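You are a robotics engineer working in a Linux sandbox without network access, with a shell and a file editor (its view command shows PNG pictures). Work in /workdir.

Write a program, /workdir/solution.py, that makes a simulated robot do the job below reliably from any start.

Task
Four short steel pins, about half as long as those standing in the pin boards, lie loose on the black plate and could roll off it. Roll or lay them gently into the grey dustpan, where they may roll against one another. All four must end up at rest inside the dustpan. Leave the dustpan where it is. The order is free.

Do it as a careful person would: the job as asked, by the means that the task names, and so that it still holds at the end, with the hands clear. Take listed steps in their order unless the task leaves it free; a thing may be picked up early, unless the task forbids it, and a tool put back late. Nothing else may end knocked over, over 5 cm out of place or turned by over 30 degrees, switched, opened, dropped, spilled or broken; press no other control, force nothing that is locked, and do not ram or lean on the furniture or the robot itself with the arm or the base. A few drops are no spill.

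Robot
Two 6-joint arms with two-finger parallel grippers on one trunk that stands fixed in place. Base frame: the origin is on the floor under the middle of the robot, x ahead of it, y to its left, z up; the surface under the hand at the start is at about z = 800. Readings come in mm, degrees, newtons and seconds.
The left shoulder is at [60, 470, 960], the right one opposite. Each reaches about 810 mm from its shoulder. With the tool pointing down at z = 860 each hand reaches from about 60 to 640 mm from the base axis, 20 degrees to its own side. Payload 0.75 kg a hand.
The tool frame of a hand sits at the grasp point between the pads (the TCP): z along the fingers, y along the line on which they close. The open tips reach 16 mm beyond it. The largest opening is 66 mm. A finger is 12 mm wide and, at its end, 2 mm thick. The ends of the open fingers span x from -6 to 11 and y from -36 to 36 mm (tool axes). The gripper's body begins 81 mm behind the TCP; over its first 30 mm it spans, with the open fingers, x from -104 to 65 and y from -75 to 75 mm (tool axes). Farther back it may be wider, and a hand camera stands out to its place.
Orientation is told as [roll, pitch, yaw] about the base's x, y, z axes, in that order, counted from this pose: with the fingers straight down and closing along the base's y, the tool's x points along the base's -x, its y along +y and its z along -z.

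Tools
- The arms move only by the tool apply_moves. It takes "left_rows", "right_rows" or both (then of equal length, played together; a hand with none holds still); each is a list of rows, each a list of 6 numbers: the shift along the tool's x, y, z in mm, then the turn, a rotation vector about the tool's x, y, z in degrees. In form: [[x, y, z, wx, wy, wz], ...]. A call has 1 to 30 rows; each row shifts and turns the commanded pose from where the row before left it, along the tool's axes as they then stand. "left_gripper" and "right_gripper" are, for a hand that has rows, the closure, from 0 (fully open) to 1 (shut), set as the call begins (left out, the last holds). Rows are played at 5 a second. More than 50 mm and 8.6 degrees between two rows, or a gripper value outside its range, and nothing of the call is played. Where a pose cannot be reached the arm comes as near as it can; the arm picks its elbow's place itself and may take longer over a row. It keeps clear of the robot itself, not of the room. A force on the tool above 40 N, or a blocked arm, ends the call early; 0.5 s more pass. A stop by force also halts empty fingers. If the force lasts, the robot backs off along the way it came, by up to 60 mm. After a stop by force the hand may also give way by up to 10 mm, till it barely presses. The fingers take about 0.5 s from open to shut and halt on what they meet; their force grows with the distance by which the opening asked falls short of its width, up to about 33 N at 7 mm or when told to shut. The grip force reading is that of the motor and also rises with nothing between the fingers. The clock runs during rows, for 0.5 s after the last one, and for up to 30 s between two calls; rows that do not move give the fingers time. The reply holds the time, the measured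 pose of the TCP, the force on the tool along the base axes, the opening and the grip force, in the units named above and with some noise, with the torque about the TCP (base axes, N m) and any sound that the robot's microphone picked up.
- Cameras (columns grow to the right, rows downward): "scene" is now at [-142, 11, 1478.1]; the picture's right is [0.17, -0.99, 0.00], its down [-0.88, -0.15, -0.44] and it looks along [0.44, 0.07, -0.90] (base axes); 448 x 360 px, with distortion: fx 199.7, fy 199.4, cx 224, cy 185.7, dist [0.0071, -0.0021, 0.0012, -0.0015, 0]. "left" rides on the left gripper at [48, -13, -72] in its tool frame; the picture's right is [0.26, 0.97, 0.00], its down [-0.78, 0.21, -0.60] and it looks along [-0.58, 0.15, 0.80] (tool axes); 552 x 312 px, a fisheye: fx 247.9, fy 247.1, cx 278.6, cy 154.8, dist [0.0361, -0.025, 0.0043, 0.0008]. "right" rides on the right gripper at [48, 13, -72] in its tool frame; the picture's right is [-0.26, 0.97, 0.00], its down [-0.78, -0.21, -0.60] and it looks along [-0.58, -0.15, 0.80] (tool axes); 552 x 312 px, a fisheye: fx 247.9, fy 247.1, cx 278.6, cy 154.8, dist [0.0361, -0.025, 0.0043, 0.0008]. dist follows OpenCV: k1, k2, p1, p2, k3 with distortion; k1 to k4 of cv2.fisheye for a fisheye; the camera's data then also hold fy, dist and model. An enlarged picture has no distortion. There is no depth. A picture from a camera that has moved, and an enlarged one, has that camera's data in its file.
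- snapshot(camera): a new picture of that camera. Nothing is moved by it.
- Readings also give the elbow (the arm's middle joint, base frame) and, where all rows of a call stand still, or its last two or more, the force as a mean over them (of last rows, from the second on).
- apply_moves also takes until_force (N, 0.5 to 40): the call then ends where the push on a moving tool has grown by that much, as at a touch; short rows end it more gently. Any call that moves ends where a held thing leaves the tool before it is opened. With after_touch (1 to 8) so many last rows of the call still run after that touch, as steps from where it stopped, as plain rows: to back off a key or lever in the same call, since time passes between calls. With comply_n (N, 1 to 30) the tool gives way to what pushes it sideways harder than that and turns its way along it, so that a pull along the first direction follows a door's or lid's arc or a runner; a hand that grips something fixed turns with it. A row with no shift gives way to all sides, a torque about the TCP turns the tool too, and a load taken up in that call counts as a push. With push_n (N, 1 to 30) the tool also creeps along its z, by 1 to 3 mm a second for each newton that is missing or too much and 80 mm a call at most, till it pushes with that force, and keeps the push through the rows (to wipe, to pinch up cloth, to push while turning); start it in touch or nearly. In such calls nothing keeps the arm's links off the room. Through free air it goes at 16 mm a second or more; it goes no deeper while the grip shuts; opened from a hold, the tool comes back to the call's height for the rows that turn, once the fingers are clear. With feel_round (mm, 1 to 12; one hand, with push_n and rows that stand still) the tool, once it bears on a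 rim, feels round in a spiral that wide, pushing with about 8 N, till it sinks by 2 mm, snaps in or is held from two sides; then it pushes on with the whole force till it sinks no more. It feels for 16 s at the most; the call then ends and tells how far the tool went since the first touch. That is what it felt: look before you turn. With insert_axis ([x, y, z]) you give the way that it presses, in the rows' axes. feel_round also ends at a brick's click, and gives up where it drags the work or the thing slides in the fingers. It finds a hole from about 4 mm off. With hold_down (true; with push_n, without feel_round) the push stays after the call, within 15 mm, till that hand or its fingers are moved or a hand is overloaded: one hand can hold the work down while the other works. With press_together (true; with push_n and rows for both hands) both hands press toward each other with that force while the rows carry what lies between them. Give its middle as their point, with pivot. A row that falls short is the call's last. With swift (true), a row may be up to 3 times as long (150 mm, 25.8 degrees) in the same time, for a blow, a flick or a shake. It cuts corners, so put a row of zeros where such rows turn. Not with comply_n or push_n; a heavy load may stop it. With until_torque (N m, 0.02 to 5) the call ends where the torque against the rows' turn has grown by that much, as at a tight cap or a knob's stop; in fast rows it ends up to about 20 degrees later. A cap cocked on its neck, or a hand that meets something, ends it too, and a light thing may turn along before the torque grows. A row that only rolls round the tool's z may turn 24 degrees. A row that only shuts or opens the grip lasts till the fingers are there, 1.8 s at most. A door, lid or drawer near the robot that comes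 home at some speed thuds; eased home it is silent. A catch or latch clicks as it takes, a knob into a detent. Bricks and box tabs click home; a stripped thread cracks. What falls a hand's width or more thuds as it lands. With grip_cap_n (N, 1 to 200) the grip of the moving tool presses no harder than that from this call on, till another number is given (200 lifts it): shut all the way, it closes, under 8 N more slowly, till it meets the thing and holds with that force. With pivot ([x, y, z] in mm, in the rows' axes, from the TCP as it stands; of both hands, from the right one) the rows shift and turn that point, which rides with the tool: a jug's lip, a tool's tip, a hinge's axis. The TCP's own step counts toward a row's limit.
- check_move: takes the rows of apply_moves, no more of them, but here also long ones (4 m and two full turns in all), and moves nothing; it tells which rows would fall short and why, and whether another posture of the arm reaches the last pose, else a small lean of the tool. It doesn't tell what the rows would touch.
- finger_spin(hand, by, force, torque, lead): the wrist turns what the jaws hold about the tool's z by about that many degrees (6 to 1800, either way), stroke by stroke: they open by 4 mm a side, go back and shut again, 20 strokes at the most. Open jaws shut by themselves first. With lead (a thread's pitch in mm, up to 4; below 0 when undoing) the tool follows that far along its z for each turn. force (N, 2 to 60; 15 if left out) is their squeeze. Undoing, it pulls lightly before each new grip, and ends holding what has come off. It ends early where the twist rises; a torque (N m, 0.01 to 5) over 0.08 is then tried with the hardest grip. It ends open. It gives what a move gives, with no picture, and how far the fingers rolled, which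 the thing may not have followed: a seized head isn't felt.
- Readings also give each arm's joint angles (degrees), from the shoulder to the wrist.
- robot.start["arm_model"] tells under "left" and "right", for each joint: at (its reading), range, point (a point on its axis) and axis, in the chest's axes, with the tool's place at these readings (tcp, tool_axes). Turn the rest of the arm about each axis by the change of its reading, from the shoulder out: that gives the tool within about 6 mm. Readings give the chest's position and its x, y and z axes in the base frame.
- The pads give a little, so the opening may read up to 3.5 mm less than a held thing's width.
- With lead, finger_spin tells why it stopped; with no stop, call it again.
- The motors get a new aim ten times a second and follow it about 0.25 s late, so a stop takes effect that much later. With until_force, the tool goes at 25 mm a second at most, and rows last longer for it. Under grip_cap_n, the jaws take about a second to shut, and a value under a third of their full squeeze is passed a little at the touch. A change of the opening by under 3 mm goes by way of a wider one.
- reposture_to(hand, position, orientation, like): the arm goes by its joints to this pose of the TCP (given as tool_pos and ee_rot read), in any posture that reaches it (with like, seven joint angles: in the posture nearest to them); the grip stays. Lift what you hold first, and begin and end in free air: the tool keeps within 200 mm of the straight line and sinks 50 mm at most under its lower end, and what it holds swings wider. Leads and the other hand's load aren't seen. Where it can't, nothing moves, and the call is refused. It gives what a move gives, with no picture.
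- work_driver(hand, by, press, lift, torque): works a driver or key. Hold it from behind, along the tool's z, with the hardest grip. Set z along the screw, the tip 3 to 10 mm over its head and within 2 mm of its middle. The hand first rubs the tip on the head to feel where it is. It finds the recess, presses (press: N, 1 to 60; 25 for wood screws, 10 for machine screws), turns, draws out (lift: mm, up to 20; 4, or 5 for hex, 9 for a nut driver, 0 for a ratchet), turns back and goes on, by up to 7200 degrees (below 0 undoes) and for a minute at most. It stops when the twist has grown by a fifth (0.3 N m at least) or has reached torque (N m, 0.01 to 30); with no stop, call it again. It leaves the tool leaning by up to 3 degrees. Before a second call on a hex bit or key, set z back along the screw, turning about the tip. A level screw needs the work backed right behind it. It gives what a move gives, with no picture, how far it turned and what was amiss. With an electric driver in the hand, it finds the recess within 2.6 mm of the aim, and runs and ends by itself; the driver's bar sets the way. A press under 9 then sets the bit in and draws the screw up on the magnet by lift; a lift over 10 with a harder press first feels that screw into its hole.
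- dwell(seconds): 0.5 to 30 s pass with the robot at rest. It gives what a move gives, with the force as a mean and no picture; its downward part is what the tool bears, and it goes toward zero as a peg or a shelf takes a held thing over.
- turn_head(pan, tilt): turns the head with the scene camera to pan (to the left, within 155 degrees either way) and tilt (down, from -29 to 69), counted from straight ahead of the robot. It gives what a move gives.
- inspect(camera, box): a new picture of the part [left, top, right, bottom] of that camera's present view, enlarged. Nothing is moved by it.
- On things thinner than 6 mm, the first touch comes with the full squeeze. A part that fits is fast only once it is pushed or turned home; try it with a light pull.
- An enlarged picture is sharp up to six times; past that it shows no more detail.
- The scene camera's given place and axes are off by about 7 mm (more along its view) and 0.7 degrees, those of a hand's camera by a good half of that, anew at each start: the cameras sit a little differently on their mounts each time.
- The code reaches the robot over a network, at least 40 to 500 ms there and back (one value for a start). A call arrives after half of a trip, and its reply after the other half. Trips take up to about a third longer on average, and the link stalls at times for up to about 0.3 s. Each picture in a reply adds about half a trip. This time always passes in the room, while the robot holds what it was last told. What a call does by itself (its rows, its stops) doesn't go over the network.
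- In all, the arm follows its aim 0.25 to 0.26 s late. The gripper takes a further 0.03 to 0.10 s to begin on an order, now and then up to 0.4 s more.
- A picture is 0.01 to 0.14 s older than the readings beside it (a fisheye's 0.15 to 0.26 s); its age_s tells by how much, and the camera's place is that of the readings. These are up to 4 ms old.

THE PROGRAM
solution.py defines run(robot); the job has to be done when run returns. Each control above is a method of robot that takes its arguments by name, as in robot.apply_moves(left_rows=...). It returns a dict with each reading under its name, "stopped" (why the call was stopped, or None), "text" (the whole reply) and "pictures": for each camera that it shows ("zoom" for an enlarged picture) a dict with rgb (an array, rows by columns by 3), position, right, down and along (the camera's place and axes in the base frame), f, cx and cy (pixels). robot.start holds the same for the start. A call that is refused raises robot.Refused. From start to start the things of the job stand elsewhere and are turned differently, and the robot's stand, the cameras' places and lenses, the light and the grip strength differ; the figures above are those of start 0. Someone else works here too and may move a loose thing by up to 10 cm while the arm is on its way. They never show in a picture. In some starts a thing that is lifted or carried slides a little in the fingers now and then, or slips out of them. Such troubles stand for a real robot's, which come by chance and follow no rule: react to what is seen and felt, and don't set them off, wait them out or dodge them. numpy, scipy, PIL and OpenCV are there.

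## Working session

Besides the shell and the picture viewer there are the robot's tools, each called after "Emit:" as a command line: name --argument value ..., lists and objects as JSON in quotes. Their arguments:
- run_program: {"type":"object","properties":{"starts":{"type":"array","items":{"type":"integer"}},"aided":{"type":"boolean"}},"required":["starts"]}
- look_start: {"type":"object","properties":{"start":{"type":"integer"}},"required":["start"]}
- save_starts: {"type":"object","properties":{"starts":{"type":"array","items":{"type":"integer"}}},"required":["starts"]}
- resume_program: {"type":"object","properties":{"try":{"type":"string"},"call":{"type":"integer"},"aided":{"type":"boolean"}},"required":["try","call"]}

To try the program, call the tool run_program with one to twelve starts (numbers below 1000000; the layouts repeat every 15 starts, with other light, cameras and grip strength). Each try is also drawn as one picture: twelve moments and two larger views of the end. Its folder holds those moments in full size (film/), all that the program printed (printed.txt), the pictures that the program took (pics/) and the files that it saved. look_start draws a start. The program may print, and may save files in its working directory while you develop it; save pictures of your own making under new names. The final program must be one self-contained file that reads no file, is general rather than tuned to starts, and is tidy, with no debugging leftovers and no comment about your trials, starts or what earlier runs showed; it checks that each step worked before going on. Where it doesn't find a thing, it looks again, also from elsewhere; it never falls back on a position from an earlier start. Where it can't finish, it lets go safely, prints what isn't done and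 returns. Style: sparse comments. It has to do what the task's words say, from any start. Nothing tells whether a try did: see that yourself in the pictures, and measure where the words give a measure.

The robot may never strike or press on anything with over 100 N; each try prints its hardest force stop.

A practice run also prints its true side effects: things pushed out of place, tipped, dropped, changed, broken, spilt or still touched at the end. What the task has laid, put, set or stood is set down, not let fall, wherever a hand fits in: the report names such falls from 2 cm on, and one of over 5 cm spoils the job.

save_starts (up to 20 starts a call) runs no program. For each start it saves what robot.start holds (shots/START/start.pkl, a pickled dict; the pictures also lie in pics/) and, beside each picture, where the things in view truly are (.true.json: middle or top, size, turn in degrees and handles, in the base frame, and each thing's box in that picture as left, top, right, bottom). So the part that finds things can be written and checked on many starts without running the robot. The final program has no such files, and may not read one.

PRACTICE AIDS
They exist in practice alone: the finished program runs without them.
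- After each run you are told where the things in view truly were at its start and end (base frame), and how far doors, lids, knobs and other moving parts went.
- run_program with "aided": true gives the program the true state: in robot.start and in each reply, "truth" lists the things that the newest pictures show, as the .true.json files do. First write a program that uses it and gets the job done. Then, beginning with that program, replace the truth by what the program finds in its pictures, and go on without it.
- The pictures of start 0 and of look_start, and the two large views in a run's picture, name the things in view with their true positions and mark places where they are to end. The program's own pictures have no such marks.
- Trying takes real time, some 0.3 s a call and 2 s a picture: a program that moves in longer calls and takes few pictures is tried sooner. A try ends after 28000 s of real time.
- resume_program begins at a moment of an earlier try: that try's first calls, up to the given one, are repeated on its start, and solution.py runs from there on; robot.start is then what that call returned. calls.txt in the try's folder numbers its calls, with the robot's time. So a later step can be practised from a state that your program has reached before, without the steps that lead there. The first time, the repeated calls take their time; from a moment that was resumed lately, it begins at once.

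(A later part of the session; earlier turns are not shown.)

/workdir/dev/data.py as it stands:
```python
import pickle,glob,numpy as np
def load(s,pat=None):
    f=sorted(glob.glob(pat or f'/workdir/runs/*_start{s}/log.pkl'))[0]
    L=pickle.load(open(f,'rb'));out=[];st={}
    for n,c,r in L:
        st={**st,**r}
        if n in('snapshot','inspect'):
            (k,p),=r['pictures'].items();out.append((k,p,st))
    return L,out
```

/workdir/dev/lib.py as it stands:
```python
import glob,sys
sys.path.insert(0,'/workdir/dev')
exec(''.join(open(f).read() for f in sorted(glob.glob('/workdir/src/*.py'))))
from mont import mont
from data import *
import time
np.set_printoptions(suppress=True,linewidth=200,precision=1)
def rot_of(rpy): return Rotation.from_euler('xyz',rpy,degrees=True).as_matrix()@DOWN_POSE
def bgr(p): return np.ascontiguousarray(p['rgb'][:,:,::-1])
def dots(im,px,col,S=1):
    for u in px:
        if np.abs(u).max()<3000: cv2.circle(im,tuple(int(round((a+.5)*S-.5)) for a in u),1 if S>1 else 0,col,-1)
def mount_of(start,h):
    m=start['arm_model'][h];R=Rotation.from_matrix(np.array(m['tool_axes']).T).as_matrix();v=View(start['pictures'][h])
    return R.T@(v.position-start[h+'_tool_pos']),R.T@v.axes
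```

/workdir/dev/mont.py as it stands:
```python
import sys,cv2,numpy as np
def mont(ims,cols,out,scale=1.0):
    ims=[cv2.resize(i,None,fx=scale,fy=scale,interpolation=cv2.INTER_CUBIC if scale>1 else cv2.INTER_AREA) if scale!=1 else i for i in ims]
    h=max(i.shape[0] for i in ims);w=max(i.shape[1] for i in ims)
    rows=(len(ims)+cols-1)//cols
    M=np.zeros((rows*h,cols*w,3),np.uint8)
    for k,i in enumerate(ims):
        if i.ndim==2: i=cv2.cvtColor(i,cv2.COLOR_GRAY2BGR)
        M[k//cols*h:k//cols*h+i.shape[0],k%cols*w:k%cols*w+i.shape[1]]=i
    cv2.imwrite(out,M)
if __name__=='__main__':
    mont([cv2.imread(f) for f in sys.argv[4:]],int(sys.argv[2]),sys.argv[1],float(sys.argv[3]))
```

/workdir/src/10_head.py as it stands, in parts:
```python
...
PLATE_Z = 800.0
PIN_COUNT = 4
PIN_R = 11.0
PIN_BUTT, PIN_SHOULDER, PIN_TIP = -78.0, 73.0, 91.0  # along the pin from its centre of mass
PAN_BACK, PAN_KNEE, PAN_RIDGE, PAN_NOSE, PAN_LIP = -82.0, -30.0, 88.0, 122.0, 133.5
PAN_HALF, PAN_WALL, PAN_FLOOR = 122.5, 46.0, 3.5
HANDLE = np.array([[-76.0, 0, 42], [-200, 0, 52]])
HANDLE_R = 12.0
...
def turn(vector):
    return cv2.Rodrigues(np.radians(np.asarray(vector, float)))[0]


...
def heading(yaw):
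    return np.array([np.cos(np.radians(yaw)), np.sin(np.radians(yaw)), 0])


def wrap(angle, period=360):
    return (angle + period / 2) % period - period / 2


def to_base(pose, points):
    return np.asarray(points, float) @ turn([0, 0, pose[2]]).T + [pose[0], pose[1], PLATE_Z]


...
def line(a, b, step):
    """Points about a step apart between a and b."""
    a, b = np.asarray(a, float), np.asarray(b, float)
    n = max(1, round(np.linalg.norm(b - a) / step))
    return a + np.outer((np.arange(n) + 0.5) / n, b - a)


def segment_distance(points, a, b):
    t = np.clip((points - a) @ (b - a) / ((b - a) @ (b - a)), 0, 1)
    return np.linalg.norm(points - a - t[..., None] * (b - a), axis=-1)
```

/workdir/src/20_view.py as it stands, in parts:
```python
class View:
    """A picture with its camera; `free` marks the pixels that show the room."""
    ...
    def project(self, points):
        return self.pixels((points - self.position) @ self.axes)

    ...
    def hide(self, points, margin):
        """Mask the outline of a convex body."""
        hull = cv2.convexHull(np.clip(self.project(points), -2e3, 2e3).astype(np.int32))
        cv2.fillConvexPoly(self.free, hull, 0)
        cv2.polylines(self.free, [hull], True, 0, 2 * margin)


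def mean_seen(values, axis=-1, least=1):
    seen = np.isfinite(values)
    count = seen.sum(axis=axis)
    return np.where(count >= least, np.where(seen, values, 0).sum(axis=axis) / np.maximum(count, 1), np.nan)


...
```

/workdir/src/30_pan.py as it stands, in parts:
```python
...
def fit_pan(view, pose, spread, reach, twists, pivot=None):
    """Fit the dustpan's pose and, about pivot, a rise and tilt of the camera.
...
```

View /workdir/dev/m1.png

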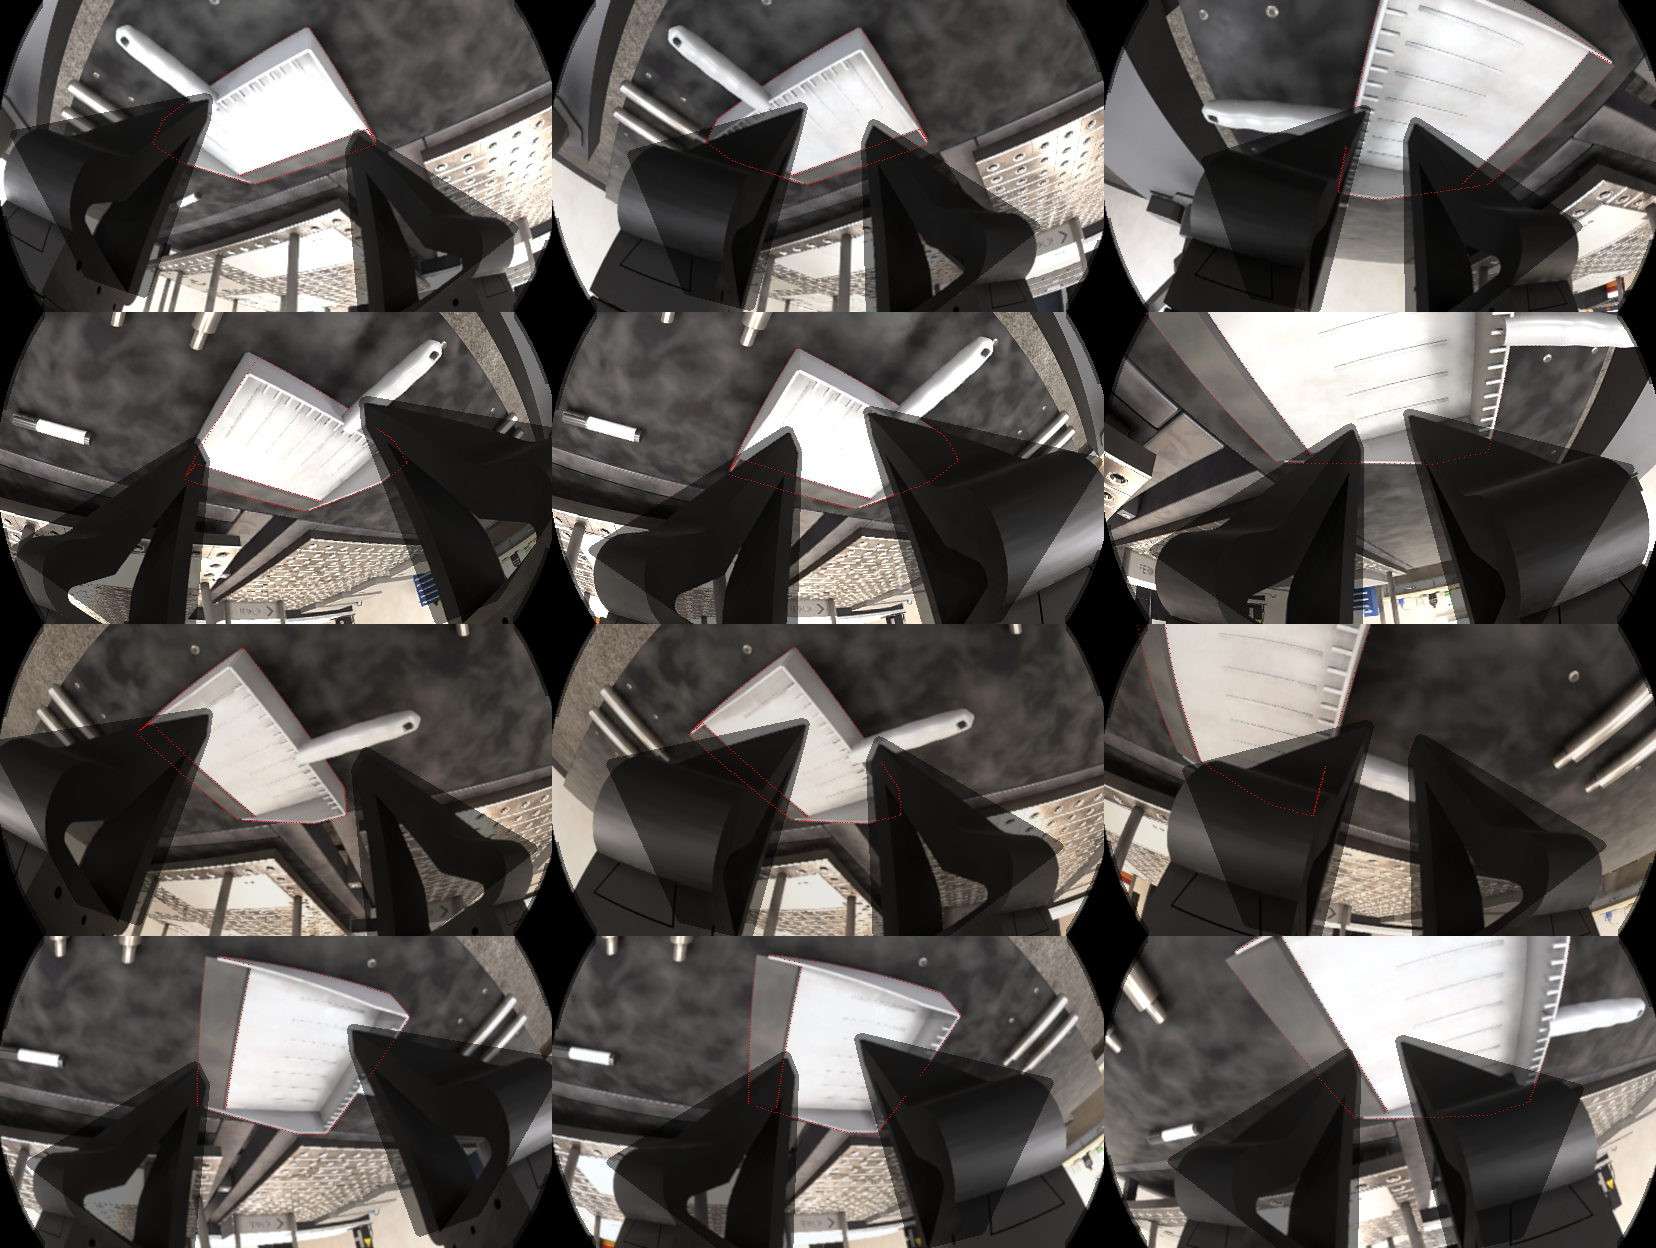

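```bash
cd /workdir/src; sed -i 's/^FINGER = .*/FINGER = np.array([[16, -2.3, 7.7, 0, 1.6], [-37, -23, 18, 6, 25.6], [-51, -28, 28, 6, 26], [-76, -21, 21, 6, 26]])/' 40_hand.py
cat > 35_find.py <<'E'
def top_view(views, z, step):
    """The work area as seen straight from above at height z: its grid and its log brightness."""
    xs, ys = (np.arange(*limits, step) for limits in WORK_AREA)
    grid = np.stack([*np.meshgrid(xs, ys, indexing="ij"), np.full((len(xs), len(ys)), z)], axis=-1)
    return grid, mean_seen(np.array([view.at(grid) for view in views]), axis=0)


def match_turned(image, step, radius, weights, yaws):
    """Correlate an image with the template weights(u, v) at each yaw; the best score and its yaw."""
    span = np.arange(-(radius // step), radius // step + 1) * step
    x, y = np.meshgrid(span, span, indexing="ij")
    image = np.nan_to_num(image).astype(np.float32)
    best, best_yaw = np.full(image.shape, -np.inf, np.float32), np.zeros(image.shape)
    for yaw in yaws:
        c, s, _ = heading(yaw)
        kernel = weights(c * x + s * y, c * y - s * x).astype(np.float32)
        score = cv2.filter2D(image, -1, kernel / np.abs(kernel).sum(), borderType=cv2.BORDER_CONSTANT)
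        best_yaw[score > best] = yaw
        best = np.maximum(best, score)
    return best, best_yaw


def pan_template(u, v):
    body = (u > PAN_BACK) & (u < PAN_RIDGE) & (np.abs(v) < PAN_HALF)
    handle = (u > HANDLE[1, 0]) & (u <= PAN_BACK) & (np.abs(v) < 20)
    around = (u > PAN_BACK - 60) & (u < PAN_LIP + 10) & (np.abs(v) < PAN_HALF + 50)
    return np.select([body, handle, around], [1.0, 3.0, -1.2], 0)


def pan_guesses(views):
    """The likeliest rough poses of the dustpan."""
    grid, level = top_view(views, PLATE_Z + 25, 6)
    bright = np.clip((level - np.nanpercentile(level, 35)) / 0.7, 0, 1) - 0.5
    score, yaws = match_turned(bright, 6, 215, pan_template, range(0, 360, 8))
    for _ in range(3):
        at = np.unravel_index(score.argmax(), score.shape)
        score[np.linalg.norm(grid - grid[at], axis=-1) < 120] = -np.inf
        yield np.array([*grid[at][:2], wrap(yaws[at])])


def pin_template(u, v):
    body = (np.abs(u) < 74) & (np.abs(v) < 8)
    flanks = (np.abs(u) < 74) & (np.abs(v) > 11) & (np.abs(v) < 17)
    ends = (np.abs(u) > 84) & (np.abs(u) < 100) & (np.abs(v) < 11)
    return 1.0 * body - 1.0 * flanks - 0.7 * ends


def pin_probes():
    """Rows of place along a pin, offset across it, reach of the end's rim, and weight (+ on the pin)."""
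    rows = [(s, t, 0, w) for s in np.linspace(PIN_BUTT + 8, PIN_SHOULDER - 3, 21)
            for t, w in ((0, 1), (5, 1), (8.5, 1), (12.5, -1.5), (15, -1))]
    rows += [(PIN_BUTT + d, t, 4, np.sign(d) * 2) for d in (-9, -6, -3, 3, 6) for t in (0, 4)]
    rows += [(PIN_SHOULDER + d, 8.5, 7, -np.sign(d) * 2) for d in (-5, -2, 2, 5, 8, 11)]
    rows += [(PIN_TIP + d, t, 5, -np.sign(d) * 2) for d in (-10, -6, -3, 3, 6) for t in (0, 3)]
    return np.array(sorted({(s, sign * t, rim, w) for s, t, rim, w in rows for sign in (1, -1)}))


PIN_PROBES = pin_probes()


def pin_points(eye, centres, axes):
    """The probes of pins with these centres and axes, laid out square to the view from eye."""
    s, t, rim, _ = PIN_PROBES.T
    along = ((centres - eye) * axes).sum(axis=1, keepdims=True)
    normal = np.cross(axes, centres - eye)
    distance = np.linalg.norm(normal, axis=1, keepdims=True)
    s = s + np.sign(s) * rim * np.abs(along + s) / distance
    return centres[:, None] + s[..., None] * axes[:, None] + t[:, None] * (normal / distance)[:, None]


def pin_match(view, metal, centres, axes):
    """Probe by probe, how well pins at these places agree with the picture (-1 to 1, NaN if hidden)."""
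    return (2 * metal(view.at(pin_points(view.position, centres, axes))) - 1) * np.sign(PIN_PROBES[:, 3])


def lying(poses, height=PIN_R):
    poses = np.atleast_2d(poses)
    return np.c_[poses[:, :2], np.full(len(poses), PLATE_Z + height)], np.array([heading(a) for a in poses[:, 2]])


def climb(score, start, steps, first):
    """Maximise score (of many rows at once) on ever finer grids; the first has these counts a side."""
    best, steps = np.array(start, float), np.array(steps, float)
    for counts in (first, *[[2] * len(first)] * 3):
        rows = best + steps * np.array(list(itertools.product(*(range(-n, n + 1) for n in counts))))
        best = rows[np.argmax(score(rows) - 1e-3 * np.abs((rows - start) / steps).sum(axis=1))]
        steps = steps / 2
    return best


def fit_pin(view, metal, pose, counts, height=PIN_R):
    """Fit a lying pin near pose. Returns its pose, the agreement, and the share of it in sight."""
    frame = turn([0, 0, pose[2]]).T
    weights = np.abs(PIN_PROBES[:, 3])

    def match(moves):
        return pin_match(view, metal, *lying(pose + moves @ frame, height))

    move = climb(lambda moves: np.nan_to_num(match(moves)) @ weights, np.zeros(3), (4, 3, 2), counts)
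    agree = match(move[None])[0]
    seen = np.isfinite(agree)
    quality = agree[seen] @ weights[seen] / max(weights[seen].sum(), 1)
    return pose + move @ frame, quality, seen.mean()


def brighter_than(plate):
    return lambda level: np.clip((level - plate - 0.15) / 0.35, 0, 1)


def pin_ends(pose, height=PIN_R):
    return to_base(pose, [[PIN_BUTT + 5, 0, height], [PIN_TIP - 5, 0, height]])


def hide_pan(view, pan):
    view.hide(to_base(pan, np.vstack([face for face, _ in PAN_FACES])), 1)
    box = np.array(list(itertools.product((-1, 1), repeat=3))) * HANDLE_R
    view.hide(to_base(pan, np.vstack([HANDLE[0] + box, HANDLE[1] + box])), 1)


def find_loose_pins(views):
    """The poses of the pins that lie on the plate; the dustpan must be masked in the views."""
    found = []
    for view in views:
        grid, level = top_view([view], PLATE_Z + PIN_R, 2.5)
        metal = brighter_than(np.nanmedian(level))
        score, yaws = match_turned(metal(level) - 0.5, 2.5, 102, pin_template, range(0, 180, 4))
        for _ in range(10):
            at = np.unravel_index(score.argmax(), score.shape)
            if score[at] < 0.2:
                break
            fits = [fit_pin(view, metal, np.array([*grid[at][:2], yaws[at] + flip]), (4, 1, 1)) for flip in (0, 180)]
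            pose, quality, seen = max(fits, key=lambda fit: fit[1] * fit[2])
            score[segment_distance(grid, *pin_ends(pose)) < 16] = -np.inf
            found.append((quality * seen, quality, seen, pose))
    pins = []
    for _, quality, seen, pose in sorted(found, key=lambda fit: -fit[0]):
        spine = line(*pin_ends(pose), 10)
        if all(segment_distance(spine, *pin_ends(other[0])).min() > 14 for other in pins):
            pins.append((pose, quality, seen))
    return pins


E
sed -i 's/^PIN_COUNT = 4/WORK_AREA = ((130, 760), (-620, 620))\nPIN_COUNT = 4/' 10_head.py
cd ..; cat > dev/a9.py <<'E'
exec(open('dev/lib.py').read())
OFF=pickle.load(open('dev/off2.pkl','rb'));ims=[]
for s in range(15,30):
    L,o=load(s);P=[t for t in L[0][2]['truth'] if 'top' in t][0];pose=np.array([*P['top'][:2],P['yaw']])
    T=np.array([t['centre'][:2] for t in o[0][2]['truth'] if t['name'].startswith('short')])-[6,0]
    t0=time.time();vs=[View(o[1][1]),View(o[2][1])]
    g=next(pan_guesses(vs));v=View(o[3][1]);x,sh,n=fit_pan(v,g,np.array([30,30,10,.1,.1,.1]),30,[-8,-4,0,4,8])
    for v in vs: hide_pan(v,x)
    pins=find_loose_pins(vs);off=x[:2]-pose[:2]
    print(s,(g-x[:3]).round(),round(sh,2),f'{time.time()-t0:.1f}s',end=' ')
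    for p,q,se in pins:
        d=p[:2]-off-T;d=d[np.linalg.norm(d,axis=1).argmin()];print(f'[{d[0]:.0f} {d[1]:.0f} {wrap(p[2]):.0f} q{q:.2f} s{se:.1f}]',end=' ')
    print()
    if s in(15,19,28):
        for k in(1,2):
            im=cv2.resize(bgr(o[k][1]),None,fx=1.25,fy=1.25)
            for p,q,se in pins:
                px=(vs[k-1].project(pin_points(vs[0].position,*lying(p))[0])+.5)*1.25-.5;dots(im,px[PIN_PROBES[:,3]<0],(0,0,255))
            ims.append(im)
mont(ims,3,'dev/m1.png')
E
python3 dev/a9.py
```

```text
15 [-1. -2. -3.] 1.0 1.3s [6 -5 0 q0.92 s1.0] [1 2 0 q0.90 s1.0] [7 -6 1 q0.89 s1.0] [0 2 0 q0.89 s1.0] [257 -105 -92 q0.60 s1.0] [467 79 -84 q0.55 s1.0] [427 212 0 q0.53 s1.0] [409 -92 92 q0.52 s1.0] [362 -191 93 q0.49 s1.0] [423 -212 -1 q0.47 s1.0] [-122 -241 -88 q0.43 s1.0] [405 198 90 q0.40 s1.0] [359 -23 -91 q0.39 s1.0] [351 -7 92 q0.33 s1.0] 
16 [-14.   4.   1.] 0.47 1.2s [47 -12 0 q0.86 s1.0] [48 -12 0 q0.84 s1.0] [42 -15 0 q0.83 s1.0] [43 -14 0 q0.81 s1.0] [292 -110 -92 q0.61 s1.0] [457 199 0 q0.55 s1.0] [439 -105 90 q0.47 s1.0] [455 -225 -0 q0.47 s1.0] [393 -192 -91 q0.44 s1.0] [-126 219 -88 q0.44 s1.0] [434 164 -90 q0.39 s1.0] [-124 1 89 q0.37 s1.0] [389 -32 -93 q0.32 s1.0] [383 -78 -93 q0.31 s1.0] [381 47 94 q0.29 s1.0] 
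17 [-14.   1.   3.] 0.59 1.2s [-6 3 0 q0.92 s1.0] [-7 3 1 q0.90 s1.0] [-0 -10 0 q0.89 s1.0] [-1 -8 0 q0.87 s1.0] [256 -112 -92 q0.60 s1.0] [360 -117 -90 q0.44 s1.0] [-180 -217 89 q0.44 s1.0] [402 253 86 q0.41 s1.0] [406 35 92 q0.39 s1.0] [349 -145 96 q0.38 s1.0] [347 75 -91 q0.37 s1.0] [357 65 93 q0.37 s1.0] [-177 -25 89 q0.37 s1.0] 
18 [-22.  24.  -4.] 0.38 1.0s [30 -32 0 q0.91 s1.0] [31 49 1 q0.90 s1.0] [33 40 0 q0.90 s1.0] [32 39 0 q0.89 s1.0] [287 -39 90 q0.58 s1.0] [227 -88 -87 q0.74 s0.8] [-195 -210 88 q0.44 s1.0] [-193 93 89 q0.38 s1.0] [-195 -13 -88 q0.35 s1.0] 
19 [10. -5.  3.] 0.22 1.2s [30 32 0 q0.88 s1.0] [30 31 -0 q0.87 s1.0] [30 35 -0 q0.83 s1.0] [32 35 0 q0.94 s0.7] [279 -48 90 q0.60 s1.0] [300 -122 -179 q0.64 s0.9] [452 241 -0 q0.53 s1.0] [438 -62 90 q0.53 s1.0] [381 -157 -91 q0.47 s1.0] [450 -182 -1 q0.46 s1.0] [-95 233 -88 q0.44 s1.0] [438 212 -91 q0.41 s1.0] [382 8 -92 q0.40 s1.0] [-95 31 88 q0.36 s1.0] [382 84 -92 q0.28 s1.0] 
20 [-13.   4.   2.] 0.32 1.0s [35 -18 -0 q0.88 s1.0] [36 -17 -0 q0.88 s1.0] [28 -23 -0 q0.87 s1.0] [27 -23 -0 q0.86 s1.0] [-196 198 -90 q0.82 s0.7] [276 -129 -92 q0.58 s1.0] [-198 -2 -89 q0.64 s0.8] [259 -234 -146 q0.72 s0.6] [377 -187 -92 q0.46 s1.0] [118 49 27 q0.49 s0.8] 
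21 [-13.  -3.   5.] 0.3 1.2s [46 -17 1 q0.86 s1.0] [47 -16 0 q0.85 s1.0] [41 -19 0 q0.84 s1.0] [42 -19 0 q0.83 s1.0] [291 -113 -91 q0.58 s1.0] [-176 211 -88 q0.44 s1.0] [389 -115 -90 q0.39 s1.0] [211 202 70 q0.49 s0.8] [-174 -1 89 q0.37 s1.0] [384 -163 95 q0.37 s1.0] [383 49 -91 q0.33 s1.0] 
22 [ 3. 12.  8.] 0.96 1.2s [-2 -1 0 q0.91 s1.0] [-5 -1 1 q0.91 s1.0] [7 -3 1 q0.88 s1.0] [7 -4 0 q0.88 s1.0] [262 -81 91 q0.59 s1.0] [-172 -230 90 q0.80 s0.7] [-168 76 90 q0.64 s0.8] [367 -205 92 q0.44 s1.0] [407 10 -88 q0.42 s1.0] [403 200 90 q0.40 s1.0] [359 68 95 q0.37 s1.0] [347 74 -90 q0.35 s1.0] 
23 [-6.  7. -5.] 0.91 1.2s [-5 -1 1 q0.91 s1.0] [-4 -1 0 q0.91 s1.0] [3 -4 1 q0.86 s1.0] [5 -4 1 q0.86 s1.0] [252 -101 -91 q0.60 s1.0] [401 -91 91 q0.50 s1.0] [354 -188 92 q0.42 s1.0] [-172 215 90 q0.43 s1.0] [398 212 -88 q0.38 s1.0] [-169 41 89 q0.36 s1.0] [343 -64 -93 q0.34 s1.0] [351 39 -92 q0.34 s1.0] [342 76 92 q0.32 s1.0] 
24 [-17.  -3.   5.] 0.47 1.2s [47 -7 -0 q0.90 s1.0] [47 -8 -0 q0.88 s1.0] [47 -10 -0 q0.87 s1.0] [48 -9 0 q0.86 s1.0] [299 -111 -90 q0.58 s1.0] [455 -103 91 q0.51 s1.0] [402 -184 92 q0.50 s1.0] [-127 241 -90 q0.53 s0.9] [256 -239 -97 q0.55 s0.8] [454 233 89 q0.42 s1.0] [401 -32 -92 q0.40 s1.0] [-127 35 90 q0.44 s0.9] [453 10 -90 q0.36 s1.0] [396 53 91 q0.33 s1.0] [385 -76 -88 q0.32 s1.0] 
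25 [ 3. -4. -7.] 0.96 1.0s [1 2 0 q0.89 s1.0] [2 3 0 q0.87 s1.0] [-2 -1 0 q0.87 s1.0] [-1 -1 0 q0.86 s1.0] [245 -100 -94 q0.60 s1.0] [-223 -205 -89 q0.43 s1.0] [344 -182 92 q0.40 s1.0] [350 -145 94 q0.39 s1.0] [-223 46 88 q0.36 s1.0] [346 -34 90 q0.33 s1.0] [339 25 88 q0.27 s1.0] 
26 [ 2. -7. -9.] 0.97 1.1s [4 2 -0 q0.89 s1.0] [5 3 0 q0.88 s1.0] [-4 1 -0 q0.85 s1.0] [-5 2 -0 q0.85 s1.0] [240 -101 -94 q0.60 s1.0] [-222 -199 -89 q0.42 s1.0] [340 -164 91 q0.41 s1.0] [-225 67 88 q0.36 s1.0] [356 56 90 q0.36 s1.0] [350 -146 94 q0.37 s0.9] [344 13 90 q0.30 s1.0] 
27 [ 1. -0.  2.] 0.96 1.1s [1 2 0 q0.91 s1.0] [2 1 0 q0.90 s1.0] [-1 -3 -0 q0.86 s1.0] [1 -2 -0 q0.85 s1.0] [250 -104 -92 q0.60 s1.0] [351 -99 94 q0.44 s1.0] [-173 -249 88 q0.43 s1.0] [353 10 92 q0.39 s1.0] [352 -147 94 q0.36 s1.0] [-172 -25 -89 q0.35 s1.0] [353 69 -92 q0.33 s1.0] 
28 [25. -4.  2.] 0.4 1.1s [5 3 -0 q0.92 s1.0] [4 2 -1 q0.91 s1.0] [6 -12 -0 q0.90 s1.0] [6 -15 -0 q0.90 s1.0] [260 -96 90 q0.61 s1.0] [473 69 -86 q0.57 s1.0] [248 147 170 q0.62 s0.9] [431 204 -0 q0.55 s1.0] [415 -98 91 q0.51 s1.0] [411 295 89 q0.50 s1.0] [430 -218 -2 q0.48 s1.0] [-122 -195 -90 q0.99 s0.5] [-120 112 89 q0.83 s0.5] [364 -111 92 q0.44 s1.0] [357 72 -91 q0.34 s1.0] 
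29 [ 3.  3. -4.] 0.76 1.1s [-1 2 1 q0.93 s1.0] [-2 3 1 q0.92 s1.0] [11 -9 0 q0.89 s1.0] [10 -7 0 q0.89 s1.0] [270 -109 -91 q0.62 s1.0] [378 -182 93 q0.45 s1.0] [-174 -222 -88 q0.43 s1.0] [360 -141 96 q0.39 s1.0] [355 48 92 q0.36 s1.0] [-170 80 -88 q0.36 s1.0] [370 -25 -92 q0.34 s1.0] 
```

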